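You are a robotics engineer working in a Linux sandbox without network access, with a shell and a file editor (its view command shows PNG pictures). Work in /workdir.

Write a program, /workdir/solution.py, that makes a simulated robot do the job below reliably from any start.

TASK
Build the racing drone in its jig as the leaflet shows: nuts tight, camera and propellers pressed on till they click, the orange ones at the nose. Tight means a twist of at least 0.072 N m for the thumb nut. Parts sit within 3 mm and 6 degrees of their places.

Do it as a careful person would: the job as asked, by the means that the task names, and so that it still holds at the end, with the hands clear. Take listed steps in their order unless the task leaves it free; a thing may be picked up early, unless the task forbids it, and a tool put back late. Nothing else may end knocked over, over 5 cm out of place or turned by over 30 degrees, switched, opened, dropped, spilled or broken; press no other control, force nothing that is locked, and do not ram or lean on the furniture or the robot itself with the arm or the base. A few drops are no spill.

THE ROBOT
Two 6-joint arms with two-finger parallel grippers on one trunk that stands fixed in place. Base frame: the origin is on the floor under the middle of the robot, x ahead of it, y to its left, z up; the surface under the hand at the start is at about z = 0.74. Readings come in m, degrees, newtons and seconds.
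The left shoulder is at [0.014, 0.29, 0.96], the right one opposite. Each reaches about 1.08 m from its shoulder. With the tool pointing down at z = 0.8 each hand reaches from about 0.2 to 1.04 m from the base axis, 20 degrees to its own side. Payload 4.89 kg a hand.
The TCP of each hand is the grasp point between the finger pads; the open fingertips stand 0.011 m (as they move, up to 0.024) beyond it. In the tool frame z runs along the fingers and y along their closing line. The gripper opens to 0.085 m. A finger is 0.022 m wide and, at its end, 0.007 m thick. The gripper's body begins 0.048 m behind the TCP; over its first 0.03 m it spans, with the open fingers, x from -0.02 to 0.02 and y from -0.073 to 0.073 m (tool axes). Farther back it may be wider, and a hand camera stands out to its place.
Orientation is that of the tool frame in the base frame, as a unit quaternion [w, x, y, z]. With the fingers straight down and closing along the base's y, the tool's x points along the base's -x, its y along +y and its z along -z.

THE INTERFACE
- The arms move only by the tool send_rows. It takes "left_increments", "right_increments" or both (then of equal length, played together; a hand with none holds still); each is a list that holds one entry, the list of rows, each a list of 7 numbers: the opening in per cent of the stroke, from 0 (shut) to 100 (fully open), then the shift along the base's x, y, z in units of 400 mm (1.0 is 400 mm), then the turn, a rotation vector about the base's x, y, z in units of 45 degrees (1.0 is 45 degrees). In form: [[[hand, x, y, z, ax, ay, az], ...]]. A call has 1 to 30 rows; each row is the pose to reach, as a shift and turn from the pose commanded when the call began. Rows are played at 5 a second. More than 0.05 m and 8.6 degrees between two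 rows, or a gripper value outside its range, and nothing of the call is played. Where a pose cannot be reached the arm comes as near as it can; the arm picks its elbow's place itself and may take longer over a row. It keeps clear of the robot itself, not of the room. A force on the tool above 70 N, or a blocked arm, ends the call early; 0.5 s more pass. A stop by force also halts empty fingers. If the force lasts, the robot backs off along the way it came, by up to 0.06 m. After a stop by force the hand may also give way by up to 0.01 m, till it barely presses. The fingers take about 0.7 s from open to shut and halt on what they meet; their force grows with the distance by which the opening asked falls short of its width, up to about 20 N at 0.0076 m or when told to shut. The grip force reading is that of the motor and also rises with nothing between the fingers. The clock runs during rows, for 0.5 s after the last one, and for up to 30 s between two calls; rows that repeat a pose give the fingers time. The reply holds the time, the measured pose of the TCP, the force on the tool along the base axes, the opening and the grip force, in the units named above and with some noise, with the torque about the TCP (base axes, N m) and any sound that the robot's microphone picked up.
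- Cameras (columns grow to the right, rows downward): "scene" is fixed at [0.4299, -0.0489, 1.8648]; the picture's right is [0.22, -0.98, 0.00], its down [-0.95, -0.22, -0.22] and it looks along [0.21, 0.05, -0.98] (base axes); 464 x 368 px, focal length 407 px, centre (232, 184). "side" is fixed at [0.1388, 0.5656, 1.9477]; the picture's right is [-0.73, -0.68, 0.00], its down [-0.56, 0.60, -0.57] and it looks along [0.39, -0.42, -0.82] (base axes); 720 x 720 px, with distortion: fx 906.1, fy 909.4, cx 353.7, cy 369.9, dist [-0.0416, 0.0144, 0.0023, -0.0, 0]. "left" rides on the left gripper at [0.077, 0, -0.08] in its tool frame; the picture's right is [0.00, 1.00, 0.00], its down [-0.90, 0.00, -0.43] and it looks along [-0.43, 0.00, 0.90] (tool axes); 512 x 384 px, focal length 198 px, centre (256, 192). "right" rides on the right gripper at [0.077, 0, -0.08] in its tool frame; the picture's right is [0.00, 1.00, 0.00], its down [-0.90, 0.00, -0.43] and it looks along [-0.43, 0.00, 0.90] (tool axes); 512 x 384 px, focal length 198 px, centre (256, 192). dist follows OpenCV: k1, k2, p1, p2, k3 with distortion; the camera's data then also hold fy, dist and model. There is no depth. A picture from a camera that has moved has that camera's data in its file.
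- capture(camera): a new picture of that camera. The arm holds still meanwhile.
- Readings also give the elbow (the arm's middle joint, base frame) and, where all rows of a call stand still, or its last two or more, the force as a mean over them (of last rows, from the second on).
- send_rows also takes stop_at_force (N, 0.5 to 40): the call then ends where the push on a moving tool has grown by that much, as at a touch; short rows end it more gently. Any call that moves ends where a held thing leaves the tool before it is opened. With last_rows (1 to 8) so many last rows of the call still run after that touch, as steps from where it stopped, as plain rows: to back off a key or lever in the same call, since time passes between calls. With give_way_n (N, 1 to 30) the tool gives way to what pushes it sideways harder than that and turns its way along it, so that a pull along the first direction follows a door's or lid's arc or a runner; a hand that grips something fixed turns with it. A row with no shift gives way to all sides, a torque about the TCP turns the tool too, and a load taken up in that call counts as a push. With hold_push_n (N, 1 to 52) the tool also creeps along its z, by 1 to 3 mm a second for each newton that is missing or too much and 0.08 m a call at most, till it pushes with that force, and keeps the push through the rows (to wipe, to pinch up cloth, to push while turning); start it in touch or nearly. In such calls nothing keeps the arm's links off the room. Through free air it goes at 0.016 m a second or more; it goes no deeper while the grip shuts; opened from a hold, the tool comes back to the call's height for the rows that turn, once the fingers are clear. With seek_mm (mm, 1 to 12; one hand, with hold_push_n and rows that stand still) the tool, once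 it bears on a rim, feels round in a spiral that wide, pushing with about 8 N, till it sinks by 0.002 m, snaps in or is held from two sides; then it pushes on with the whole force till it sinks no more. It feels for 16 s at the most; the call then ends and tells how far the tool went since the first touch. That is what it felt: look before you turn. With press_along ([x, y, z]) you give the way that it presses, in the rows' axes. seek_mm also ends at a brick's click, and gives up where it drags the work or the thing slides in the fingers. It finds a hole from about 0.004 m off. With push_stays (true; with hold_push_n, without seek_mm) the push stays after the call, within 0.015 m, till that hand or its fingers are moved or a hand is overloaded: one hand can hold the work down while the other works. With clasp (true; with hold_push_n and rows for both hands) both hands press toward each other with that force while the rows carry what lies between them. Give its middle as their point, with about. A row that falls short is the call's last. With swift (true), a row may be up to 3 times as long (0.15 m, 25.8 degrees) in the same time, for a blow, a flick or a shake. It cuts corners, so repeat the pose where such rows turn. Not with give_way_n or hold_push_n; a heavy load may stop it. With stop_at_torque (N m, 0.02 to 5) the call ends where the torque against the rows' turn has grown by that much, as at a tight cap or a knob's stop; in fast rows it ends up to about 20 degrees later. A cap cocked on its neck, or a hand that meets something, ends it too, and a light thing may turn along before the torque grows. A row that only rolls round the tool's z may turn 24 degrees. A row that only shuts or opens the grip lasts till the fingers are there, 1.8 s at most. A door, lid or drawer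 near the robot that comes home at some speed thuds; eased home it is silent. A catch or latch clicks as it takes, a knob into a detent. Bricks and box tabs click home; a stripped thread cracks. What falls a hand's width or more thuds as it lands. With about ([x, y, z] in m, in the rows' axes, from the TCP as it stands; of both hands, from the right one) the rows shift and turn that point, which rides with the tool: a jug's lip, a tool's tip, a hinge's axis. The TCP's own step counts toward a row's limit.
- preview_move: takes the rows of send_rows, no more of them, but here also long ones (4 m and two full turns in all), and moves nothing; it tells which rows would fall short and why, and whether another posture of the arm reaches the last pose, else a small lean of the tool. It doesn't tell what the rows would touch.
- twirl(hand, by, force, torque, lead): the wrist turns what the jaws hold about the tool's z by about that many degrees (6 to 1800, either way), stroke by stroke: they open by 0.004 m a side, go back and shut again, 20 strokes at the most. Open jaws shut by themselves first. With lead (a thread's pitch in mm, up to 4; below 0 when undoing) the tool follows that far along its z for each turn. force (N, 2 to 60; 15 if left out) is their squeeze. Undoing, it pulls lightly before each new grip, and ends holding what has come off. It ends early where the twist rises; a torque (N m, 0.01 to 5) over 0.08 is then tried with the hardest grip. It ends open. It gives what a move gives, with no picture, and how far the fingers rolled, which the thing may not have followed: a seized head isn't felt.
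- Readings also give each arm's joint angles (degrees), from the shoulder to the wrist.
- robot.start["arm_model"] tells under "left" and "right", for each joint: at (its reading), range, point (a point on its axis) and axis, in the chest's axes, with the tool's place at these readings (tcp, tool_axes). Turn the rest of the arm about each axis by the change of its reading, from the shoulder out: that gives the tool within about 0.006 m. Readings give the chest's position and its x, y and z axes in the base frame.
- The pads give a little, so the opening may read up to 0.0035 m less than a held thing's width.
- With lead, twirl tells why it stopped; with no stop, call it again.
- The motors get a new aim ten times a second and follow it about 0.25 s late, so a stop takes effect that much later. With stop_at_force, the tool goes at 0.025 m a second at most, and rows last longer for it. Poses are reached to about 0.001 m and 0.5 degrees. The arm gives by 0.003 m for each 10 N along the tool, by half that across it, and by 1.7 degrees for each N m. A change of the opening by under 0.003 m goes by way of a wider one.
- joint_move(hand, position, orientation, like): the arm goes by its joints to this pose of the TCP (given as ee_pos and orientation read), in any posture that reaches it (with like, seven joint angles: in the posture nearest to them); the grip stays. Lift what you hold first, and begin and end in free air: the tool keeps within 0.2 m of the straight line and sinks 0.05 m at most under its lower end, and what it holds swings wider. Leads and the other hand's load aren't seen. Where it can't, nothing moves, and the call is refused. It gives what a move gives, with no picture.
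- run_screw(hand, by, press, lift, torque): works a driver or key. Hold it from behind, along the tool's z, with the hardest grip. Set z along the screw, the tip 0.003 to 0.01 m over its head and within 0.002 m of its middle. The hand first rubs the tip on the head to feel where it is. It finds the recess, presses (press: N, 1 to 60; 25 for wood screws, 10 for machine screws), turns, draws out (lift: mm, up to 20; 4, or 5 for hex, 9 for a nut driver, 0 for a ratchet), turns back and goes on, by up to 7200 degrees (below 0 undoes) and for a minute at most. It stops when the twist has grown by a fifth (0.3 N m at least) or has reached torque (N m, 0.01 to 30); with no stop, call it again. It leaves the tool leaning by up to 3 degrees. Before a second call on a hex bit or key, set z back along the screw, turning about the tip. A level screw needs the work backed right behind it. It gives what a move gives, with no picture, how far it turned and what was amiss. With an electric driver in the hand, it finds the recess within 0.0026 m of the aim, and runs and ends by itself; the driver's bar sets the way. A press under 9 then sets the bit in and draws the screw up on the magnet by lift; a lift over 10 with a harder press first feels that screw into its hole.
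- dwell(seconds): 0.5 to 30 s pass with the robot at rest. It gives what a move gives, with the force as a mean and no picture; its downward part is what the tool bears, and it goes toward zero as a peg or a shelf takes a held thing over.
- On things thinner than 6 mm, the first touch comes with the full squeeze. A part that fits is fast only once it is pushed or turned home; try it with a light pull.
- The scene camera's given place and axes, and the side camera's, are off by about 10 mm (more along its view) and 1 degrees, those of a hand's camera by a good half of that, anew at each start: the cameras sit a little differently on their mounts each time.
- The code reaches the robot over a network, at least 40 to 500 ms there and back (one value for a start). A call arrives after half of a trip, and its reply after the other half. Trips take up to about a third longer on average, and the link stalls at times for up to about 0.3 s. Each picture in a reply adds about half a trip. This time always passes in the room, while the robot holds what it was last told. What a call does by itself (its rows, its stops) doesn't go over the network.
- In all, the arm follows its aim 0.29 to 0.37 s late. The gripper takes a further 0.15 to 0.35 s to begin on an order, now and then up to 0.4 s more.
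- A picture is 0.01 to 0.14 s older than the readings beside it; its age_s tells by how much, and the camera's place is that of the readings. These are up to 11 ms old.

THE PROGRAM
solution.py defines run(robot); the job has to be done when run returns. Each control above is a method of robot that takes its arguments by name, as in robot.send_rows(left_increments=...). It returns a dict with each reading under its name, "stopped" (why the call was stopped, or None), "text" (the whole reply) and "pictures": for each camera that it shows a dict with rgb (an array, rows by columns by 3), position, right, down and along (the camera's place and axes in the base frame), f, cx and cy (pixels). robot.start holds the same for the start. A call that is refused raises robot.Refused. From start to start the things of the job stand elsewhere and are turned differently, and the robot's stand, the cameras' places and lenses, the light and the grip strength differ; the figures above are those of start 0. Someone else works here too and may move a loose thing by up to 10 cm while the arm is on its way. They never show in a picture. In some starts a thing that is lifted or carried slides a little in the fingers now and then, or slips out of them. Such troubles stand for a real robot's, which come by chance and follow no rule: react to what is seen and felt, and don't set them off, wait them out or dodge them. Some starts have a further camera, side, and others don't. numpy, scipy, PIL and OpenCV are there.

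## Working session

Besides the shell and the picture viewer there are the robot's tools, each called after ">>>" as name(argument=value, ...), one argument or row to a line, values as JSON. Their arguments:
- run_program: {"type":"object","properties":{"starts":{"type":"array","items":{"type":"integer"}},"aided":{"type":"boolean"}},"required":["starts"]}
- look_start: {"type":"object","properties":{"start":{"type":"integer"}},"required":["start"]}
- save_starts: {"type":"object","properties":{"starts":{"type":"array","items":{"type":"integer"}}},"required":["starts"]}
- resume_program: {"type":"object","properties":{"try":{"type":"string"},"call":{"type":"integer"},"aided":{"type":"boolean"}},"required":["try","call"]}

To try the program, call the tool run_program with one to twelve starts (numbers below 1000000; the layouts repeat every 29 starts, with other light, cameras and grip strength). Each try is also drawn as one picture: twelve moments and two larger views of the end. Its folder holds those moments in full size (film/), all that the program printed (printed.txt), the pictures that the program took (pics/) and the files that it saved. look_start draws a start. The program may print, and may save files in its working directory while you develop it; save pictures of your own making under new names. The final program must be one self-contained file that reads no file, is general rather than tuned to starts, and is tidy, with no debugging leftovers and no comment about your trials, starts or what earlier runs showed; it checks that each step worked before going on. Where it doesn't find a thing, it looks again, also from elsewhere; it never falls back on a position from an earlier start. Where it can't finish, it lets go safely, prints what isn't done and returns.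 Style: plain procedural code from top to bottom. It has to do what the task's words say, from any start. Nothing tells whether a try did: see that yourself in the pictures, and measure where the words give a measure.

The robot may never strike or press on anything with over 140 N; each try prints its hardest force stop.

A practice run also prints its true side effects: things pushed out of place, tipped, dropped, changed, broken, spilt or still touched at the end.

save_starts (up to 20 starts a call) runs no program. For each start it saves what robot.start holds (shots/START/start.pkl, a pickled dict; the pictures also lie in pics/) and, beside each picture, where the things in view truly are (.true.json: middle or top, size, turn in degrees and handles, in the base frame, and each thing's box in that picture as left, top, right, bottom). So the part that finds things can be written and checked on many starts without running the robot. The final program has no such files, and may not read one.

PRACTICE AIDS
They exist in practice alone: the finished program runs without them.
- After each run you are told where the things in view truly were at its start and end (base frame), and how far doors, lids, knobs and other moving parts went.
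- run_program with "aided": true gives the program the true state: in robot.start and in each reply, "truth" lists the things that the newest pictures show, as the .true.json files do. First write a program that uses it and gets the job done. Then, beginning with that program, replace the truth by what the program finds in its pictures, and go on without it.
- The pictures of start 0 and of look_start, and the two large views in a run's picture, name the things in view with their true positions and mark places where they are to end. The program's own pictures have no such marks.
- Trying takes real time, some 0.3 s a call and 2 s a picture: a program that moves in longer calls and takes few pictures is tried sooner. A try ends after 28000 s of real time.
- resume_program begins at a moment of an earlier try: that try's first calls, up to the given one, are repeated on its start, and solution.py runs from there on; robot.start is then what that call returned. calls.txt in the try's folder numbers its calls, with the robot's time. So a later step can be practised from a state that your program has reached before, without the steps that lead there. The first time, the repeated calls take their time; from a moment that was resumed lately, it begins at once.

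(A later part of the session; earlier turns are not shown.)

```bash
cd /workdir && sed -n 480,900p solution.py
```

```text
    rows, columns = picture["colours"].shape
    column, row = np.moveaxis(np.rint(pixels).astype(int), -1, 0)
    inside = (column >= 0) & (column < columns) & (row >= 0) & (row < rows)
    return np.where(inside, picture["colours"][row.clip(0, rows - 1), column.clip(0, columns - 1)], UNSEEN)


def covered(picture, solids, frame, margin):
    """The pixels that solids at a pose cover, with a margin."""
    mask = np.zeros(picture["colours"].shape, np.uint8)
    for solid in solids:
        corners = pixels_of(picture, apply(frame, solid["corners"])).clip(-5000, 5000)
        cv2.fillConvexPoly(mask, cv2.convexHull(np.rint(corners).astype(np.int32)), 1)
    return cv2.dilate(mask, np.ones((2 * margin + 1, 2 * margin + 1))) > 0


# ---------------------------------------------------------------- finding a shape in pictures

def votes_for(colour):
    """How each colour seen speaks for a place that should have a colour."""
    votes = np.full(13, -0.3, np.float32)
    votes[[TABLE, UNSEEN, OTHER]] = 0 if colour == GREY else -1, 0, 0.2
    akin = {DARK: [GREY], GREY: [WHITE, DARK, ORANGE], WHITE: [GREY], GREEN: [DARK, GREY, OTHER, BLUE],
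            BLUE: [DARK], GOLD: [ORANGE], PURPLE: [DARK], RED: [DARK]}
    votes[akin.get(colour, [])] = 0.8 if colour == GREEN else 0.5
    votes[colour] = 1
    return votes


def likeness(picture, shape, frame, spread=0.0):
    """How well a picture shows a shape at a pose, slid sideways by up to spread. Gives the score and that pose."""
    corners = apply(frame, shape["corners"])
    outline, eye, middle = pixels_of(picture, corners), lens_at(picture)[:3, 3], corners.mean(0)
    step = max(np.ptp(outline, axis=0).max() / 32, 0.8)
    slack = int(np.ceil(spread * picture["f"] / length(middle - eye) / step))
    axes = [np.arange(-4 - slack, np.ptp(side) // step + 5 + slack) * step + side.min() for side in outline.T]
    grid = np.stack(np.meshgrid(*axes), axis=-1)
    inner = grid[slack:grid.shape[0] - slack, slack:grid.shape[1] - slack]
    rays = rays_of(picture, inner.reshape(-1, 2)) @ frame[:3, :3]
    wanted = cast(shape, apply(inverse(frame), eye), rays)[1].reshape(inner.shape[:2])
    seen, body = colours_at(picture, grid), (wanted != OTHER).astype(np.uint8)
    rim = cv2.dilate(body, np.ones((9, 9))) > cv2.dilate(body, np.ones((5, 5)))
    present = [colour for colour in np.unique(wanted) if colour != OTHER]
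    if not present:
        return -1.0, frame
    main = max(present, key=lambda colour: (wanted == colour).sum())
    pairs = [(votes_for(colour)[seen], wanted == colour) for colour in present]
    pairs.append((votes_for(main).clip(0)[seen], rim * -(body.sum() / rim.sum())))
    scores = sum(cv2.matchTemplate(image.astype(np.float32), mask.astype(np.float32), cv2.TM_CCORR)
                 for image, mask in pairs)
    row, column = np.unravel_index(scores.argmax(), scores.shape)
    shifted = pixels_of(picture, middle) + step * (np.array([column, row]) - slack)
    return scores.max() / body.sum(), pose(point_at(picture, shifted, middle[2]) - middle) @ frame


def edges_of(picture, shape, frame, lens, span):
    """Seeks a shape's outline within span pixels. Gives its points, where they were found and the way across."""
    eye = apply(inverse(frame), lens[:3, 3])
    facing = np.einsum("nij,nj->ni", shape["marks"][:, 2:], eye - shape["marks"][:, 0]) > 0
    outline = facing[:, 0] != facing[:, 1]
    (points, along, first, second), colours = shape["marks"][outline].swapaxes(0, 1), shape["mark_colours"][outline]
    outside = points + 0.3 * unit(first + second)
    depth, behind = cast(shape, eye, unit(outside - eye))
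    pixels, ahead, beside = (pixels_of(picture, apply(frame, at), lens) for at in (points, points + along, outside))
    along = unit(ahead - pixels)
    across = along[:, ::-1] * (1, -1)
    across *= np.sign(((beside - pixels) * across).sum(1))[:, None]
    steps = np.arange(-span - 1, span + 1.01, 0.5)
    probes = (pixels[:, None, None] + steps[:, None, None] * across[:, None, None]
              + np.array([-1, 0, 1])[:, None] * along[:, None, None])
    rgb = np.stack([map_coordinates(picture["rgb"][..., k], [probes[..., 1], probes[..., 0]], order=1).mean(2)
                    for k in range(3)], axis=-1)
    profile = np.einsum("nsk,nk->ns", rgb, np.reshape([CHANNELS[colour] for colour in colours], (-1, 3)))
    fall = profile[:, :-2] - profile[:, 2:]
    fall, steps = (fall[:, :-2] + 2 * fall[:, 1:-1] + fall[:, 2:]) / 4, steps[2:-2]
    peak = (fall * np.exp(-0.5 * (steps / span) ** 2)).argmax(1)
    before, top, after = (fall[np.arange(len(peak)), np.clip(peak + k, 0, len(steps) - 1)] for k in (-1, 0, 1))
    offset = steps[peak] + np.clip(0.25 * (before - after) / np.minimum(before - 2 * top + after, -1e-6), -0.5, 0.5)
    found = pixels + offset[:, None] * across
    visible = (depth > length(points - eye) - 0.3) & (behind != colours)
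    visible &= (colours_at(picture, found + across) != UNSEEN) & (colours_at(picture, pixels) != UNSEEN)
    good = visible & (top > 6) & (peak > 0) & (peak < len(steps) - 1)
    return points[good], found[good], across[good], visible.sum()


def fit(pictures, shape, frame, freedom, axes=None, spans=(4, 2.5, 2, 2)):
    """Lays a shape's outline on the edges in pictures. Freedom tells how far it may shift along and turn about the
    axes and, with six more numbers, how far the camera may on its mount. Gives the pose, the change of the mount
    and the share of the outline that was met."""
    axes = pose(apply(frame, shape["corners"]).mean(0)) if axes is None else axes
    freedom = np.pad(np.array(freedom, float), (0, 12 - len(freedom)))
    free, change = np.eye(12)[freedom > 0] * freedom, np.zeros(12)
    lenses = [lens_at(picture) for picture in pictures]

    def poses(change):
        return axes @ pose(change[:3], change[3:6]) @ inverse(axes) @ frame, pose(change[6:9], change[9:])

    def misses(change):
        placed, mount = poses(change)
        return np.concatenate([((pixels_of(picture, apply(placed, points), lens @ mount) - found) * across).sum(1)
                               for picture, lens, (points, found, across, _) in zip(pictures, lenses, edges)])

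    for span in spans:
        placed, mount = poses(change)
        edges = [edges_of(picture, shape, placed, lens @ mount, span) for picture, lens in zip(pictures, lenses)]
        miss = misses(change)
        slopes = np.array([(misses(change + 1e-4 * way) - miss) / 1e-4 for way in free]).T
        so_far, step = change[freedom > 0] / freedom[freedom > 0], np.zeros(len(free))
        for scale in (3, 2, 1, 1, 1, 1):
            weights = 2 / (1 + ((miss + slopes @ step) / (scale * max(0.3, span / 8))) ** 2)
            step = -np.linalg.solve((slopes.T * weights) @ slopes + np.eye(len(free)),
                                    slopes.T @ (weights * miss) + so_far)
        change = change + step @ free
    met = (np.abs(miss + slopes @ step) < 0.8).sum() / max(sum(edge[3] for edge in edges), 8)
    return (*poses(change), met)


# ---------------------------------------------------------------- the jig and the cameras' mounts

def blobs_of(picture, mask, least, most):
    """The places on the table of a mask's patches whose area lies between two bounds, the largest first."""
    _, _, stats, centres = cv2.connectedComponentsWithStats(mask.astype(np.uint8))
    eye, found = lens_at(picture)[:3, 3], []
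    for size, centre in zip(stats[1:, cv2.CC_STAT_AREA], centres[1:]):
        place = point_at(picture, centre, W["table"] + 8)
        area = size * ((place - eye) @ lens_at(picture)[:3, 2] / picture["f"]) ** 2
        if size >= 4 and least < area < most and length(place - eye) < 650:
            found.append((area, place))
    return [place for _, place in sorted(found, key=lambda blob: -blob[0])]


def best_of(results):
    return max(results, key=lambda result: result[0], default=(-1.0, None))


def match(picture, shape, rests, near, spread, step=15):
    """The pose near a place in which a shape best matches a picture, and its score."""
    middle = (shape["corners"].min(0) + shape["corners"].max(0)) / 2
    frames = [flat(0, 0, W["table"], yaw) @ rest for rest, turn in rests for yaw in range(0, turn, step)]
    rough = [likeness(picture, shape, pose((near - apply(frame, middle)) * (1, 1, 0)) @ frame, spread)
             for frame in frames]
    rough.sort(key=lambda result: -result[0])
    return best_of(likeness(picture, shape, turned(frame, apply(frame, middle), (0, 0, yaw)), 8)
                   for _, frame in rough[:3] for yaw in (0, -step / 3, step / 3))


def spot_jig(picture):
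    """The jig's rough pose and its score: white plate, black base and orange socket."""
    dark = cv2.morphologyEx((picture["colours"] == DARK).astype(np.uint8), cv2.MORPH_CLOSE, np.ones((5, 5)))
    results = []
    for place in blobs_of(picture, dark, 2500, 20000):
        score, frame = match(picture, SHAPES["jig"], [(np.eye(4), 360)], place, 35)
        frame, _, met = fit([picture], SHAPES["jig"], frame, (20, 20, 10, 0, 0, 8), spans=(8, 6, 4, 3, 2))
        socket = covered(picture, SHAPES["jig"]["solids"][8:9], frame, 1)
        if (picture["colours"][socket] == ORANGE).sum() > 0.08 * socket.sum():
            results.append((score * met, frame))
    return best_of(results)


def find_jig():
    """Seeks the jig in the first pictures, then from other places, and parks both hands."""
    first = W["robot"].start["pictures"]
    score, W["jig"] = best_of(spot_jig(picture_of(hand, first[hand])) for hand in HANDS if hand in first)
    for hand in HANDS:
        park(hand)
    for x, y in ((600, 100), (750, 0), (600, 300), (450, 0)):
        for hand in HANDS:
            if score < 0.3:
                glide(hand, hand_pose((x, y * SIDE[hand], 1050)))
                score, W["jig"] = spot_jig(look(hand))
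                park(hand)
    return score >= 0.3


def fit_mount(hand, pictures):
    """Fits the jig and a camera's mount to views of the jig. Tells whether they agree."""
    score, frame = best_of(spot_jig(picture) for picture in pictures[:1])
    frame = frame if score > 0.3 else W["jig"]
    for spans, height in (((16, 12, 8, 6, 4, 3), 10), ((3, 2, 2, 2), 0)):
        frame, mount, met = fit(pictures, SHAPES["jig"], frame, (10, 10, height, 0, 0, 3, 8, 8, 10, 1, 1, 1),
                                spans=spans)
        W["mount"][hand] = W["mount"][hand] @ mount
        if not W["sighted"] and abs(frame[2, 3] - W["table"]) > 2.5:
            W["table"] = frame[2, 3]
        frame[2, 3] = W["table"]
    if met > 0.8:
        W["jig"] = frame
        W["sighted"].add(hand)
    return met > 0.8


def sight_in(hand):
    """Finds how a hand's camera sits on its mount, from views of the jig all round. Gives the pictures."""
    for farther in (0, 40):
        pictures, W["mount"][hand] = [], np.eye(4)
        for yaw, distance, pitch in ((0, 260, 8), (110, 190, 0), (60, 210, 22), (0, 190, 28), (-40, 170, 8),
                                     (-70, 230, 18), (-140, 190, 0)):
            tool = view_of(apply(W["jig"], (0, 0, 15)), yaw * SIDE[hand], distance + farther, pitch)
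            if reachable(hand, tool):
                glide(hand, tool)
                pictures.append(look(hand))
        if len(pictures) > 3 and fit_mount(hand, pictures):
            return pictures
    return []


def survey(hand):
    """Pictures of a hand's half of the bench."""
    pictures = []
    for x, y, yaw, pitch in ((170, 320, -110, 14), (90, 190, 0, 12), (-40, 310, 0, 0), (-220, 220, 0, 0)):
        glide(hand, hand_pose(apply(W["jig"], (x, y * SIDE[hand], 250)), yaw * SIDE[hand], (0, -pitch)))
        pictures.append(look(hand))
    return pictures


# ---------------------------------------------------------------- what lies on the bench

LOOKS = {  # how many there are, the colours to seek and their area, and the range of the yaws that look different
    "top plate": (1, [(DARK,), (DARK, GREY)], 2000, 9000, 180),
    "arm": (4, [(DARK,), (DARK, GREY)], 700, 5000, 360),
    "speed controller": (1, [(BLUE,)], 400, 2600, 360),
    "camera": (1, [(RED,)], 120, 1200, 360),
    "orange propeller": (2, [(ORANGE,)], 500, 2600, 180),
    "teal propeller": (2, [(TEAL,)], 500, 2600, 180),
    "standoff": (4, [(PURPLE,)], 35, 700, 1),
    "nut": (4, [(GOLD,)], 25, 420, 1),
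    "flight controller": (1, [(GREEN, WHITE, GREY, DARK, OTHER)], 700, 2600, 360),
}
FALLEN = {  # how a part may lie after a fall: its spin about its axis, its tilt, and the range of the yaws again
    "arm": [(90, 90, 360), (-90, 90, 360)],
    "speed controller": [(0, 180, 360)],
    "flight controller": [(0, 180, 180)],
    "camera": [(0, 90, 360), (90, 90, 360), (-90, 90, 360), (0, 180, 360)],
    "standoff": [(0, 90, 180)],
    "nut": [(0, 90, 180)],
    **dict.fromkeys(PROPELLERS, [(90, 90, 360), (0, 180, 180)]),
}
ROUND = ("standoff", "nut")
BORES = {"standoff": (0, 29.6), "nut": (0, 9.4), **dict.fromkeys(PROPELLERS, (180, 0))}  # the tilt at which it shows
SURE = 0.55
CELL, MAP_CORNER, MAP_SIZE = 4, np.array([150, -900]), np.array([1200, 1800])
CELLS = np.moveaxis(np.mgrid[:MAP_SIZE[0]:CELL, :MAP_SIZE[1]:CELL], 0, -1) + MAP_CORNER + CELL / 2


def known_things():
    return [{"kind": "jig", "frame": W["jig"]}] + W["built"] + W["loose"]


def corners_of(part):
    return apply(part["frame"], SHAPES[part["kind"]]["corners"])


def middle_of(part):
    return (corners_of(part).min(0) + corners_of(part).max(0)) / 2


@lru_cache(None)
def tipped(kind, spin, tilt):
    """The pose of a part on the floor with its middle over the origin, spun about its axis and tilted about y."""
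    frame = pose(turn=(0, tilt, 0)) @ flat(0, 0, 0, spin)
    corners = apply(frame, SHAPES[kind]["corners"])
    return pose(-np.r_[(corners.min(0) + corners.max(0))[:2] / 2, corners[:, 2].min()]) @ frame


def spin_and_tilt(part):
    """The way of lying that a part is nearest to."""
    ways = [(0, 0), *(way[:2] for way in FALLEN.get(part["kind"], []))]
    return max(ways, key=lambda way: tipped(part["kind"], *way)[2, :3] @ part["frame"][2, :3])


def is_upright(part):
    return spin_and_tilt(part)[1] == 0


def rests_of(kind):
    """The ways a part may lie, with their ranges of yaw. Only standoffs topple unless something has been dropped."""
    fallen = FALLEN.get(kind, []) if W["dropped"] or kind == "standoff" else []
    return [(tipped(kind, spin, tilt), turn) for spin, tilt, turn in [(0, 0, LOOKS[kind][4]), *fallen]]


def floor_under(place):
    """The height of the table at a place, or of the jig's plate."""
    return W["table"] + 7.8 * (np.abs(apply(inverse(W["jig"]), place)[:2]).max() < 107)


def disc(size):
    return cv2.getStructuringElement(cv2.MORPH_ELLIPSE, (size // 2 * 2 + 1,) * 2)


def broad(mask, width):
    """The cells of a map's mask that belong to patches at least so wide."""
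    return cv2.morphologyEx(mask.astype(np.uint8), cv2.MORPH_OPEN, disc(width // CELL)) > 0


def silhouettes(picture, things, margin):
    mask = np.zeros(picture["colours"].shape, bool)
    for thing in things:
        mask |= covered(picture, SHAPES[thing["kind"]]["solids"], thing["frame"], margin)
    return mask


def plan_of(picture):
    """A picture's colours laid out on the table's map, with the known things marked."""
    colours = np.where(silhouettes(picture, known_things(), 2), KNOWN, picture["colours"])
    return colours_at({"colours": colours}, pixels_of(picture, np.insert(CELLS, 2, W["table"], axis=-1)))


def cell_of(place):
    return tuple(((place[:2] - MAP_CORNER).clip(0, MAP_SIZE - 1) // CELL).astype(int))


def share_shown(picture, part):
    return (colours_at(picture, pixels_of(picture, corners_of(part))) != UNSEEN).mean()


def in_clear_view(picture, part):
    """Whether a picture looks steeply down on most of a part."""
    sight = middle_of(part) - lens_at(picture)[:3, 3]
    return share_shown(picture, part) > 0.8 and length(sight[:2]) < -0.8 * sight[2]


def measure(pictures, part, spans=(6, 4, 3, 2)):
    """Refines the pose of a part that rests on the table or on another thing, and rates it."""
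    shape, middle = SHAPES[part["kind"]], middle_of(part)
    views = [picture for picture in pictures if share_shown(picture, part) > 0.6]
    views = sorted(views, key=lambda picture: length(lens_at(picture)[:3, 3] - middle))[:3] or pictures
    yaw = 0 if part["kind"] in ROUND and is_upright(part) else 10
    part["frame"] = fit(views, shape, part["frame"], (8, 8, 6 * (len(views) > 1), 0, 0, yaw), spans=spans)[0]
    height = corners_of(part)[:, 2].min() - floor_under(middle_of(part))
    if height < (1.7 if part["kind"] == "standoff" else 3.5):
        part["frame"] = fit(views, shape, raised(part["frame"], -height), (8, 8, 0, 0, 0, yaw), spans=(3, 2, 2))[0]
    part["score"] = np.mean(sorted(likeness(picture, shape, part["frame"])[0] for picture in views)[-2:])
    return part


def bore_shown(picture, part):
    """How far a picture bears out a dark bore in a part's upper face, if it should have one there."""
    tilt, height = BORES.get(part["kind"], (None, None))
    if tilt != spin_and_tilt(part)[1]:
        return 0.0
    rings = [pixels_of(picture, apply(part["frame"], np.insert(radius * AROUND, 2, height, axis=1)))
             for radius in (0.7, 4.5)]
    bore, rim = (map_coordinates(picture["rgb"].max(2), ring.T[::-1], order=1) for ring in rings)
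    return np.clip(0.75 - bore.min() / (np.median(rim) + 1), -0.3, 0.3)


def credit(picture, part):
    """How well a picture bears out the way a part is thought to lie: by its colours, its outline and its bore."""
    shape = SHAPES[part["kind"]]
    frame, _, met = fit([picture], shape, part["frame"], (2, 2, 0, 0, 0, 3), spans=(2, 2))
    return likeness(picture, shape, frame)[0] + met + bore_shown(picture, {**part, "frame": frame})


def take_stock(pictures):
    """Brings the list of loose parts up to date with new pictures."""
    for picture in pictures:
        W["loose"] = [part for part in W["loose"] if part.get("awkward") or not in_clear_view(picture, part)
                      or likeness(picture, SHAPES[part["kind"]], part["frame"], 4)[0] > 0.15]
    for picture in pictures:
        picture["backdrop"] = broad(~np.isin(plan_of(picture), (TABLE, KNOWN)), 70)
    for kind, (count, seeds, least, most, _) in LOOKS.items():
        count -= len(of_kind(W["built"], kind))
        for seed, picture in product(seeds, pictures):
            if not count or (GREY in seed and len(of_kind(W["loose"], kind)) >= count):
                break
            sharing = [thing for thing in known_things() if np.isin(seed, SHAPES[thing["kind"]]["colours"]).any()]
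            mask = np.isin(picture["colours"], seed) & ~silhouettes(picture, sharing, 3)
            for place in blobs_of(picture, mask, least, most):
                if not picture["backdrop"][cell_of(place)]:
                    consider(pictures, kind, readings(picture, kind, place, most ** 0.5 / 2.5))
        ranked = sorted(of_kind(W["loose"], kind), key=lambda part: -part["score"])
        W["loose"] = without(W["loose"], *(part for part in ranked[count:] if part["score"] < SURE or not count))


def readings(picture, kind, place, spread):
    """The poses of a part, on the table or on the jig's plate, that would explain a patch seen at a place."""
    frames = []
    for (rest, turn), floor in product(rests_of(kind), {floor_under(place + (20 * x, 20 * y, 0)) for x, y in CORNERS}):
        near = point_at(picture, pixels_of(picture, place), floor + 8)
        score, frame = match(picture, SHAPES[kind], [(raised(rest, floor - W["table"]), turn)], near, spread)
        if score > 0.25 and floor_under(middle_of({"kind": kind, "frame": frame})) == floor:
            frames.append(frame)
    return [frame for frame in frames if stands_out(picture, kind, frame)]


def stands_out(picture, kind, frame):
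    """Whether a match has a colour of its own, or the table or known things all round it."""
    solids = SHAPES[kind]["solids"]
    ring = covered(picture, solids, frame, 6) & ~covered(picture, solids, frame, 3)
    ring &= ~silhouettes(picture, known_things(), 2) & (picture["colours"] != UNSEEN)
    return solids[0]["colour"] in (RED, TEAL, PURPLE) or (picture["colours"][ring] != TABLE).sum() <= 0.25 * ring.sum()


def consider(pictures, kind, frames):
    """Lists the best of some matches of one patch, if it bears measuring and beats what is listed at that place."""
    if frames:
        part = max((measure(pictures, {"kind": kind, "frame": frame}) for frame in frames),
                   key=lambda part: part["score"])
        rivals = [other for other in of_kind(W["loose"], kind) if length(middle_of(other) - middle_of(part)) < 14]
        if part["score"] > max([0.27] + [other["score"] for other in rivals]):
            W["loose"] = without(W["loose"], *rivals) + [part]


def of_kind(things, kind):
    return [thing for thing in things if thing["kind"] == kind]


def without(things, *others):
    return [thing for thing in things if not any(thing is other for other in others)]


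def map_bench(pictures):
    """Maps the heights of all that is no part: low clutter, the tray, the leaning leaflets and the walls."""
    plans = np.array([plan_of(picture) for picture in pictures])
    _, patches, stats, _ = cv2.connectedComponentsWithStats((plans == TABLE).any(0).astype(np.uint8))
    W["bare"] = bare = patches == 1 + stats[1:, cv2.CC_STAT_AREA].argmax()
    taken = ~bare & ((~np.isin(plans, (KNOWN, UNSEEN))).sum(0) >= (plans == KNOWN).sum(0))
    tall, depth = broad(taken & ~broad((plans == RED).any(0), 50), 90), np.zeros(bare.shape)
    for row in range(np.argmax(bare.sum(1) > 100) + 10, len(depth)):
        depth[row] = (depth[row - 1] + CELL) * (tall[max(row - 10, 0):row + 10].any(0) & taken[row])
    heights = np.maximum(12 * broad(taken, 8), 35 * (broad(taken, 70) & (depth == 0)))
    heights = np.maximum(heights, cv2.dilate(np.minimum(1.8 * depth, 300), disc(3)))
```

```bash
cd /workdir && sed -n 900,1340p solution.py
```

```text
    heights = np.maximum(heights, cv2.dilate(np.minimum(1.8 * depth, 300), disc(3)))
    W["bench"] = np.kron(heights, np.ones((CELL, CELL))).astype(np.float32)
    for hand in HANDS:
        W["wall"][hand] = np.percentile((bare * CELLS[..., 1] * SIDE[hand]).max(1)[bare.any(1)], 85)


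# ---------------------------------------------------------------- a part that lies anyhow

@lru_cache(None)
def patches_of(kind):
    """Patches of equal size on a part, as seen along its axes: their places, the ways they face and their colours."""
    shape = SHAPES[kind]
    low, high = shape["corners"].min(0), shape["corners"].max(0)
    step, patches = np.sqrt((high - low) @ np.roll(high - low, 1) / 220), []
    for normal in np.vstack([np.eye(3), -np.eye(3)]):
        counts = np.where(normal, 1, np.ceil((high - low) / step)).astype(int)
        eye = (low + high) / 2 + 2000 * normal
        rays = unit(low + (np.argwhere(np.ones(counts)) + 0.5) / counts * (high - low) - eye)
        patches += [(eye + depth * ray, normal, colour) for ray, depth, colour in zip(rays, *cast(shape, eye, rays))
                    if np.isfinite(depth)]
    return [np.array(column) for column in zip(*patches)]


def news_in(picture, kind):
    """For each of a part's colours, how much better it explains each pixel than the table or the known things do."""
    expected = np.full(picture["colours"].shape, TABLE, np.uint8)
    solids = [(apply(thing["frame"], solid["corners"]), solid["colour"])
              for thing in known_things() for solid in SHAPES[thing["kind"]]["solids"]]
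    for corners, colour in sorted(solids, key=lambda solid: solid[0][:, 2].max()):
        outline = np.rint(pixels_of(picture, corners).clip(-5000, 5000)).astype(np.int32)
        cv2.fillConvexPoly(expected, cv2.convexHull(outline), int(colour))
    seen, known = picture["colours"], (picture["colours"] == TABLE).astype(np.float32)
    for colour in np.setdiff1d(expected, TABLE):
        known = np.maximum(known, cv2.dilate((expected == colour).astype(np.uint8), disc(5)) * votes_for(colour)[seen])
    news = np.zeros((KNOWN, *seen.shape), np.float32)
    for colour in set(SHAPES[kind]["colours"]):
        votes = votes_for(colour)[seen]
        news[colour] = np.where(votes < 0, np.where(expected == TABLE, votes, -0.3), (votes - known).clip(0))
    return news


def strays_in(picture, kind):
    """The places of patches in a part's main colour that nothing known explains, the largest first."""
    _, seeds, least, most, _ = LOOKS[kind]
    places = blobs_of(picture, news_in(picture, kind)[seeds[0][0]] > 0.6, least / 4, 2 * most)
    return [place for place in places
            if not picture["backdrop"][cell_of(place)] and not W["bench"][::CELL, ::CELL][cell_of(place)]]


def gains_of(pictures, news, kind, turns, middles):
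    """How many patches of news a part explains in each of many poses, less those it contradicts; and how many show."""
    points, normals, colours = patches_of(kind)
    placed = (points - points.mean(0)) @ turns.swapaxes(1, 2) + middles[:, None]
    gains, shown = -np.clip(W["table"] - placed[..., 2], 0, 3).sum(1) / 3, 0
    for picture, maps in zip(pictures, news):
        facing = (np.einsum("nij,ni->nj", turns, unit(lens_at(picture)[:3, 3] - middles)) @ normals.T).clip(0)
        numbers, patches = np.nonzero(facing)
        columns, rows = pixels_of(picture, placed[numbers, patches]).T
        votes = map_coordinates(maps, [colours[patches], rows, columns], order=0) * facing[numbers, patches]
        gains, shown = gains + np.bincount(numbers, votes, len(turns)), shown + facing.sum(1)
    return gains, shown


def best_pose(pictures, news, kind, rest, places):
    """The pose that best explains the news, bred from many that touch some places and lie about as at a rest.
    The news come blurred in several degrees, the finest last."""
    random, points = np.random.default_rng(0), patches_of(kind)[0]
    offsets, count = points - points.mean(0), len(places)
    levers = np.array([length(np.cross(offsets, axis)).max() for axis in np.eye(3)]).clip(12)
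    turns = (Rotation.from_rotvec(random.normal(0, 0.2, (count, 3))).as_matrix()
             @ Rotation.from_rotvec(random.uniform(0, 2 * np.pi, (count, 1)) * UP).as_matrix() @ rest[:3, :3])
    middles = places - np.einsum("nij,nj->ni", turns, random.choice(offsets, count))
    for number, noise in enumerate(np.geomspace(6, 0.5, 15)):
        gains = gains_of(pictures, news[number // 5], kind, turns, middles)[0].reshape(count, -1)
        best = (np.arange(count) * gains.shape[1] + gains.argmax(1))[np.argsort(-gains.max(1))]
        count = int(40 * 0.75 ** number) + 1
        steps = random.normal(0, noise, (count, 24 + 8 * number, 6)) * np.linspace(0, 1, 24 + 8 * number)[:, None]
        best, steps = best[:count].repeat(steps.shape[1]), steps.reshape(-1, 6)
        turns = turns[best] @ Rotation.from_rotvec(1.5 * steps[:, 3:] / levers).as_matrix()
        middles = middles[best] + steps[:, :3]
    return pose(middles[0], turn_of(turns[0])) @ pose(-points.mean(0))


def rated(pictures, news, kind, frame, askew):
    """A part at about a pose, either askew or resting flat on the floor there, fitted to pictures and rated."""
    if kind in ROUND:
        frame = frame @ flat(0, 0, 0, np.degrees(np.arctan2(-frame[2, 1], -frame[2, 0])))
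    part = {"kind": kind, "frame": frame}
    rest, middle = tipped(kind, *spin_and_tilt(part)), middle_of(part)
    if not askew:
        frame = flat(*middle[:2], floor_under(middle), yaw_of(frame @ inverse(rest))) @ rest
    frame, _, met = fit(pictures, SHAPES[kind], frame, (2, 2, 2 * askew, 6 * askew, 6 * askew, 6), spans=(3, 2, 2))
    gain, shown = gains_of(pictures, news, kind, frame[None, :3, :3], apply(frame, patches_of(kind)[0].mean(0))[None])
    share = gain[0] / shown[0]
    part.update(frame=frame, score=min(2 * share, met), awkward=askew or floor_under(middle) > W["table"])
    part["rating"] = (share + met + np.mean([bore_shown(picture, part) for picture in pictures])
                      + 0.08 * (not askew) + 0.3 * frame[2, :3] @ rest[2, :3])
    return part


def locate(pictures, kind, near):
    """The part of a kind that pictures from several sides show near a place, however it lies and on whatever."""
    news = [news_in(picture, kind) for picture in pictures]
    room = np.mgrid[-51:52:3, -51:52:3, 1:85:3].reshape(3, -1).T + np.append(near[:2], W["table"])
    support = sum(map_coordinates(maps.max(0), pixels_of(picture, room).T[::-1], order=0)
                  for picture, maps in zip(pictures, news)).astype(float) ** 6 + 1e-9
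    places = np.random.default_rng(0).choice(room, 3000, p=support / support.sum())
    news = [[np.array([cv2.GaussianBlur(image, (0, 0), blur) for image in maps]) for maps in news]
            for blur in (2.5, 1.4, 0.8)]
    frames = [best_pose(pictures, news, kind, rest, places) for rest, _ in rests_of(kind)]
    parts = [rated(pictures, news[-1], kind, frame, askew) for frame in frames for askew in (False, True)]
    return max(parts, key=lambda part: part["rating"])


# ---------------------------------------------------------------- room to work

FIXED, OPENING, TRAVEL_HEIGHT = -1, 9.0, 88.0
SHUT = -OPENING  # the width at which the opened fingers still meet
MARGINS = ((1.5, np.inf), (3, 22), (6, 8), (11, 2))  # a sideways margin, and the cost of not having it


def draw_relief():
    """Maps the height of all that stands on the table, and which loose part is on top."""
    heights, owners = np.zeros(MAP_SIZE, np.float32), np.full(MAP_SIZE, FIXED, np.int16)
    things = known_things()
    solids = [(apply(thing["frame"], solid["corners"]), max(number - len(things) + len(W["loose"]), FIXED))
              for number, thing in enumerate(things) for solid in SHAPES[thing["kind"]]["solids"]]
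    for corners, owner in sorted(solids, key=lambda solid: solid[0][:, 2].max()):
        outline = cv2.convexHull(np.rint(corners[:, 1::-1] - MAP_CORNER[::-1]).astype(np.int32))
        cv2.fillConvexPoly(heights, outline, corners[:, 2].max() - W["table"])
        cv2.fillConvexPoly(owners, outline, owner)
    owners[W["bench"] > heights] = FIXED
    W.update(heights=np.maximum(heights, W["bench"]), owners=owners, drawn=list(W["loose"]), costs={})


def struck_by(points, margin, part):
    """The owners of all that reaches up to some points, within a sideways margin, but for one part."""
    cells = np.rint(points[:, :2] - MAP_CORNER).astype(int).clip(12, MAP_SIZE - 13)
    (first, left), (last, right) = cells.min(0) - 12, cells.max(0) + 13
    low = points[:, 2] - W["table"] - 0.3 < W["heights"][first:last, left:right].max()
    rows, columns = np.moveaxis(cells[low, None] + np.rint(margin * AROUND).astype(int), -1, 0)
    struck = W["heights"][rows, columns] > points[low, 2:] - W["table"] - 0.3
    return {owner for owner in np.unique(W["owners"][rows, columns][struck])
            if owner == FIXED or W["drawn"][owner] is not part}


@lru_cache(None)
def hand_points(width):
    """Points on the hand, both shut on a width and opened from it."""
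    return np.vstack([skin_of(hand_shape(width + OPENING)), skin_of(shape_of(*hand_shape(width)["solids"][4::4]))])


def overhead(tool, points):
    """The pose above another one, in which points that ride on the tool are at travelling height."""
    return raised(tool, max(0, W["table"] + TRAVEL_HEIGHT - apply(tool, points)[:, 2].min()))


def links_clear(hand, tool):
    """Whether the arm gets its tool to a pose with its links above the bench and the things on it."""
    balls = posture(hand, tool)["balls"] - np.append(MAP_CORNER, W["table"] + 55)
    undersides = np.linspace(balls[:-1], balls[1:], 8).reshape(-1, 3).astype(int)
    return reachable(hand, tool) and all(W["heights"][x - 50:x + 50, y - 50:y + 50].max(initial=0) < z
                                         for x, y, z in undersides if z < TRAVEL_HEIGHT)


def cost_of_pose(hand, tool, width, part):
    """What it costs to have the hand at a pose, and the loose parts that are in the way there."""
    key = hand, width, id(part), np.rint(tool * 20 + 0.01).astype(int).tobytes()
    if key not in W["costs"]:
        fits = abs(tool[2, 1]) < 0.65 and tool[2, 2] < -0.48  # the fingers roll by 40 and lean by 60 degrees at most
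        fits = fits and reachable(hand, raised(tool, TRAVEL_HEIGHT)) and links_clear(hand, tool)
        W["costs"][key] = cost_of_room(apply(tool, hand_points(width)), part) if fits else (np.inf, [])
    return W["costs"][key]


def cost_of_room(points, part):
    for margin, cost in MARGINS:
        owners = struck_by(points, margin, part)
        if owners and cost == np.inf and FIXED not in owners:
            return 150 * len(owners), [W["drawn"][owner] for owner in owners]
        if owners:
            return cost, []
    return 0, []


def crowding(part, frame, margin, height):
    """The loose parts that would touch a part at a pose, higher up than a height."""
    points = apply(raised(frame, height), SKINS[part["kind"]])
    return [W["drawn"][owner] for owner in struck_by(points, 1, part) | struck_by(points, margin, part)
            if owner != FIXED]


def travel(hand, goal, gap=None):
    """Takes a hand up, across and down to a pose, round the leaflets, with the other hand out of its way."""
    for other in HANDS:
        if other != hand:
            park(other)
    draw_relief()
    load, points = W["load"][hand], hand_points(round(max(W["gap"][hand] - OPENING, 1)))[::3]
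    if load:
        points = np.vstack([points, apply(inverse(load["hold"]), SKINS[load["kind"]][::3])])
    ends = [overhead(tool, points) for tool in (W["aim"][hand], goal)]
    for back in (0, 60, 120, 200):
        way = [ends[0], *(pose((-back, 0, 0)) @ end for end in ends if back), ends[1]]
        path = [tool for first, second in zip(way, way[1:]) for tool in line(hand, first, second, 20)]
        if not any(struck_by(apply(raised(tool, -4), points), 3 if back else 8, None)
                   or not reachable(hand, tool) for tool in path[1:-2]):
            break
    else:
        way = ends
    stops = [tool for tool, before in zip(way + [goal], [W["aim"][hand]] + way) if max(apart(tool, before)) > 0.5]
    if stops or gap is not None:
        glide(hand, *stops, gap=gap)
    return apart(W["tool"][hand], goal)[0] < 10


def view(target, distance, yaws=range(-150, 180, 30), pitches=(0, 15, 30, 45)):
    """A picture of a place, from the handiest pose in reach. Gives None where there is no such pose."""
    draw_relief()
    options = []
    for hand, yaw, pitch in product(HANDS, yaws, pitches):
        tool = view_of(target, yaw, distance, pitch)
        if reachable(hand, tool):
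            options.append((cost_of_going(hand, tool) + pitch, hand, tool))
    for _, hand, tool in sorted(options, key=lambda option: option[0]):
        if not struck_by(apply(raised(tool, -10), hand_points(76)), 11, None):
            return look(hand) if travel(hand, tool, 85) else None
    return None


# ---------------------------------------------------------------- choosing a grip

ALL_ROUND, FINE_PITCHES, ROUGH_PITCHES = range(0, 360, 15), (0, 8, 16, -8, -16), range(-60, 61, 12)
GRIPS = {  # the place along the part, the width there, the height of the tips and the hand's yaws
    "arm": [(83, 16, 1.2, (0, 180))],
    "speed controller": [(0, 42, 1.0, (0, 180))],
    "flight controller": [(0, 38, 1.0, (0, 90, 180, 270))],
    "camera": [(0, 18, 10, (0, 180))],
    "standoff": [(0, 12, 20, ALL_ROUND)],
    "top plate": [(0, 36, 3.3, (0, 180)), (0, 40, 3.3, (90, 270))],
    "nut": [(0, 15, 2.5, ALL_ROUND)],
    **dict.fromkeys(PROPELLERS, [(0, 14, 9.5, range(0, 360, 30))]),
}
CLOSER = 3  # how much less the fingers open round a small part in a tight place
ROUGH_GRIPS = {"arm": [(125, 26, 11, ALL_ROUND)], "camera": [(-3, 30, 10, ALL_ROUND)]}  # only to shift a part
RIGHTING = {  # for a part that lies at a tilt: points to pinch, and tilts from which it falls upright when let go
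    ("arm", 90): ([(125, 0, 20)], [35]),
    ("speed controller", 180): ([(0, 0, 0)], [70]),
    ("flight controller", 180): ([(0, 0, 0)], [70]),
    ("camera", 90): ([(0, 0, 14)], [22]),
    ("camera", 180): ([(0, 0, 6)], [90]),
    ("standoff", 90): ([(0, 0, 22), (0, 0, 8), (0, 7, 15), (0, -7, 15)], [0, 180]),
    ("nut", 90): ([(0, 0, 13), (0, 0, -3), (0, 7, 5), (0, -7, 5)], [35, 145]),
    **{(kind, 90): ([(0, 0, 21.5)], [35]) for kind in PROPELLERS},
    **{(kind, 180): ([(0, 0, 0)], [60]) for kind in PROPELLERS},
}


@lru_cache(None)
def hold_at(along, width, height, yaw, pitch):
    """The tool's pose in a part's frame. Pitched fingers have their lower corner near the place of the grip."""
    slope = np.radians(pitch)
    ahead = 11 * np.cos(slope) * np.clip(pitch / 25, -0.7, 0.7)
    return (flat(along, 0, 0, yaw) @ pose((ahead, 0, height + 11 * abs(np.sin(slope))), (0, -pitch, 0)) @ DOWN
            @ pose((0, 0, -reach_of_tips(width))))


def cost_of_pitch(pitch):
    return abs(pitch) * (1.2 if pitch > 0 else 1.4)


def pinches(kind, rest, places, yaws, pitches, widest):
    """Of the ways to pinch a resting part, those in which its widest place between the fingers is well within
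    their pads. A place is a cost and a point for the tips."""
    ways = []
    for (cost, x, y, height), yaw, pitch in product(places, yaws, pitches):
        tips = inverse(rest) @ flat(x, y, 0) @ hold_at(0, 14, height, yaw, pitch) @ pose((0, 0, reach_of_tips(14)))
        x, y, z = apply(inverse(tips), SKINS[kind]).T
        inner, outer = (y[(np.abs(x) < 11.3 - margin) & (z < -margin)] for margin in (3, 0))
        if len(inner) and 6 < np.ptp(outer) < min(np.ptp(inner) + 2, widest):
            width, middle = round(np.ptp(outer)), (outer.min() + outer.max()) / 2
            ways.append((cost + cost_of_pitch(pitch), width, tips @ pose((0, middle, -reach_of_tips(width)))))
    return ways


@lru_cache(None)
def holds_on(kind, spin, tilt, manner):
    """The ways to hold a part as it lies: a cost, the width and the tool's pose in the part's frame.
    Fine holds serve to seat it, rough ones to shift it and cramped ones to get it out of a tight place."""
    rest, rough = tipped(kind, spin, tilt), manner == "rough"
    if manner == "cramped":
        skin = apply(rest, SKINS[kind])
        step = np.clip(np.ptp(skin, axis=0).max() / 9, 3, 8)
        cells = step * np.unique(np.rint((skin - (0, 0, 3)).clip((-99, -99, 0)) / step), axis=0) + (0, 0, 1.2)
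        places = np.c_[length((cells - skin.mean(0))[:, :2]) + 2 * cells[:, 2], cells]
        ways = pinches(kind, rest, places, range(0, 360, 30), (0, 24, -24) + (45, -45) * (kind in ROUND), 70)
        return [(cost, (15 if kind == "nut" else width) - CLOSER * (kind in ROUND), hold) for cost, width, hold in ways]
    if tilt:
        places = [(0, *apply(rest, point)[:2], 1.2) for point in RIGHTING[kind, tilt][0] * rough]
        return pinches(kind, rest, places, range(0, 360, 90), ROUGH_PITCHES, max(31, GRIPS[kind][0][1] + 1))
    pitches = ROUGH_PITCHES if rough else (0,) if kind == "nut" else FINE_PITCHES
    return [(cost_of_pitch(pitch) + 15 * number * rough, width, hold_at(along, width, height, yaw, pitch))
            for number, (along, width, height, yaws) in enumerate(GRIPS[kind] + ROUGH_GRIPS.get(kind, []) * rough)
            for yaw in yaws for pitch in pitches]


def cost_of_turning(hand, first, second):
    return abs(unwound_yaw(hand, first) - unwound_yaw(hand, second)) / 25


def cost_of_going(hand, tool):
    wrong_side = max(0, (W["jig"][1, 3] - tool[1, 3]) * SIDE[hand])
    return (cost_of_turning(hand, W["aim"][hand], tool) + (apart(W["aim"][hand], tool)[0] + 5 * wrong_side) / 150
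            + 60 * abs(tool[2, 1]))


def cost_of_failures(part, hold):
    """A part that could not be gripped is tried last, and in another way."""
    return sum(10 + 25 * (apart(hold, failed)[1] < 50) for failed in part.get("failures", []))


def best_move(parts, goals, manner="fine"):
    """The cheapest way to take one of some parts to one of some poses, or None."""
    starts = [(cost + cost_of_going(hand, part["frame"] @ hold) + cost_of_failures(part, hold), part, hand, width, hold)
              for part in parts if manner != "fine" or not part.get("awkward")
              for cost, width, hold in holds_on(part["kind"], *spin_and_tilt(part), manner)
              for hand in HANDS if reachable(hand, part["frame"] @ hold)]
    best = {"cost": np.inf}
    for cost, part, hand, width, hold in sorted(starts, key=lambda start: start[0]):
        if cost >= best["cost"]:
            break
        taking, first = cost_of_pose(hand, part["frame"] @ hold, width, part)
        for goal in goals if cost + taking < best["cost"] else []:
            leaving, second = cost_of_pose(hand, goal @ hold, width, part)
            total = cost + taking + leaving
            if total < best["cost"]:
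                total += cost_of_turning(hand, part["frame"] @ hold, goal @ hold)
            if total < best["cost"]:
                best = {"cost": total, "part": part, "hand": hand, "width": width, "hold": hold, "goal": goal,
                        "rough": manner != "fine", "in the way": first + second}
    return best if "part" in best else None


def free_spots(part):
    """Places on the bare table with room all round for a part, those near the jig first, each in many yaws."""
    empty = W["bare"] & (W["heights"].reshape(-1, CELL, W["bare"].shape[1], CELL).max((1, 3)) == 0)
    room = CELL * cv2.distanceTransform(empty.astype(np.uint8), cv2.DIST_L2, 5)
    places = CELLS[room > length(apply(tipped(part["kind"], 0, 0), SHAPES[part["kind"]]["corners"])[:, :2]).max() + 30]
    handy = (3 * W["jig"][:2, 3] + middle_of(part)[:2]) / 4 - (120, 0)
    spots = []
    while len(places) and len(spots) < 6:
        spots.append(places[length(places - handy).argmin()])
        places = places[length(places - spots[-1]) > 70]
    return [[flat(x, y, W["table"], yaw) for yaw in range(0, 360, 30)] for x, y in spots]


def to_free_spot(part, tilts, next_move_from=bool, manner="rough"):
    """A move that lets go of a part on a free spot at one of some tilts, such that a further move can follow.
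    Unless it is let go on its side or as it lay, the part comes to rest upright."""
    kind, (spin, lying) = part["kind"], spin_and_tilt(part)
    for spots, tilt in product(free_spots(part), tilts):
        held, rest = tipped(kind, spin, tilt), tipped(kind, spin, tilt * (tilt in (90, lying)))
        goals = [spot @ held for spot in spots]
        while move := best_move([part], goals, manner):
            move["rest"] = move["goal"] @ inverse(held) @ rest
            if next_move_from({"kind": kind, "frame": move["rest"]}):
                return move
            goals = without(goals, move["goal"])
    return None


def stand_up(part):
    return to_free_spot(part, RIGHTING[part["kind"], spin_and_tilt(part)[1]][1])


def move_aside(part, seats=None):
    """A move that takes a part to a free spot. One that stands goes where it can be taken to a seat from;
    one that has fallen over is stood up, or else laid where that can be done."""
    lying = spin_and_tilt(part)[1]
    next_move_from = stand_up if lying else lambda placed: not seats or best_move([placed], seats)
    return ((lying and stand_up(part)) or to_free_spot(part, [lying], next_move_from)
            or to_free_spot(part, [lying], next_move_from, "cramped"))


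def share_buried(points):
    """The share of some points that lie lower than the top of something fixed."""
    cells = tuple(np.rint(points[:, :2] - MAP_CORNER).astype(int).T)
    return ((W["heights"][cells] > points[:, 2] - W["table"] + 2) & (W["owners"][cells] == FIXED)).mean()


def presses_on(part, outward):
    """The ways to set the shut fingertips on top of a part, upright or leant outward: a cost and the tool's pose."""
    skin, ways = apply(part["frame"], SKINS[part["kind"]]), []
    top = skin[skin[:, 2] > skin[:, 2].max() - 1.5]
    for yaw, x, y in product(range(0, 360, 30), range(-18, 19, 3), range(-12, 13, 3)):
        tips = flat(*top.mean(0), yaw) @ flat(x, y, reach_of_tips(0))
        if (np.abs(apply(inverse(tips), top)[:, :2]) < (8, 4)).all(1).mean() > 0.2:
            ways += [(np.hypot(x, y) + 2 * lean, turned(tips @ DOWN, top.mean(0), lean * cross(UP, outward)))
                     for lean in (0, 10)]
    return ways


def best_drag(part):
    """The cheapest way to draw a part out of a tight place under the fingertips, or None."""
    skin, outward = apply(part["frame"], SKINS[part["kind"]]), unit((middle_of(part) - W["jig"][:3, 3]) * (1, 1, 0))
    presses = [(cost + cost_of_going(hand, tool), hand, tool) for cost, tool in presses_on(part, outward)
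               for hand in HANDS if cost_of_pose(hand, tool, SHUT, part)[0] < 100]
    best = {"cost": 140}
    for distance, way in product((30, 15), np.insert(AROUND, 2, 0, axis=1)):
        shifts = np.linspace(0 * way, distance * way, 7)
        buried = np.array([share_buried(skin + shift) for shift in shifts])
        tried = sum(way @ other > 0.9 for other in part.get("drags", []))
        for cost, hand, tool in presses if buried.max() < buried[0] + 0.1 else []:
            cost += 20 * buried.sum() - 15 * way @ outward + 25 * tried + 2 * (30 - distance)
            if cost < best["cost"]:
                cost += max(cost_of_pose(hand, pose(shift) @ tool, SHUT, part)[0] for shift in shifts)
            if cost < best["cost"]:
                best = {"cost": cost, "part": part, "hand": hand, "tool": tool, "way": way, "shift": shifts[-1]}
    return best if "part" in best else None


# ---------------------------------------------------------------- picking a part up

def reconsider(pictures, part):
    """Takes a part to lie in another way, if the pictures that show it clearly bear that out better."""
    kind, clear = part["kind"], [picture for picture in pictures if in_clear_view(picture, part)]
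    floor, middle, upward = corners_of(part)[:, 2].min() - W["table"], middle_of(part), part["frame"][2, :3]
    for rest, turn in rests_of(kind):
        if clear and rest[2, :3] @ upward < 0.9:
            frame = match(clear[0], SHAPES[kind], [(raised(rest, floor), turn)], middle, 10)[1]
            rival = measure(pictures, {"kind": kind, "frame": frame})
            if np.mean([credit(picture, rival) - credit(picture, part) for picture in clear]) > 0.05:
                part.update(rival)


def examine(pictures, part):
    """Measures a part from close by. Tells whether it lies as it was thought to."""
    if not any(part is other for other in W["loose"]):
        return False
    shape, before, middle = SHAPES[part["kind"]], part["frame"], middle_of(part)
    if len(pictures) == 1:
```

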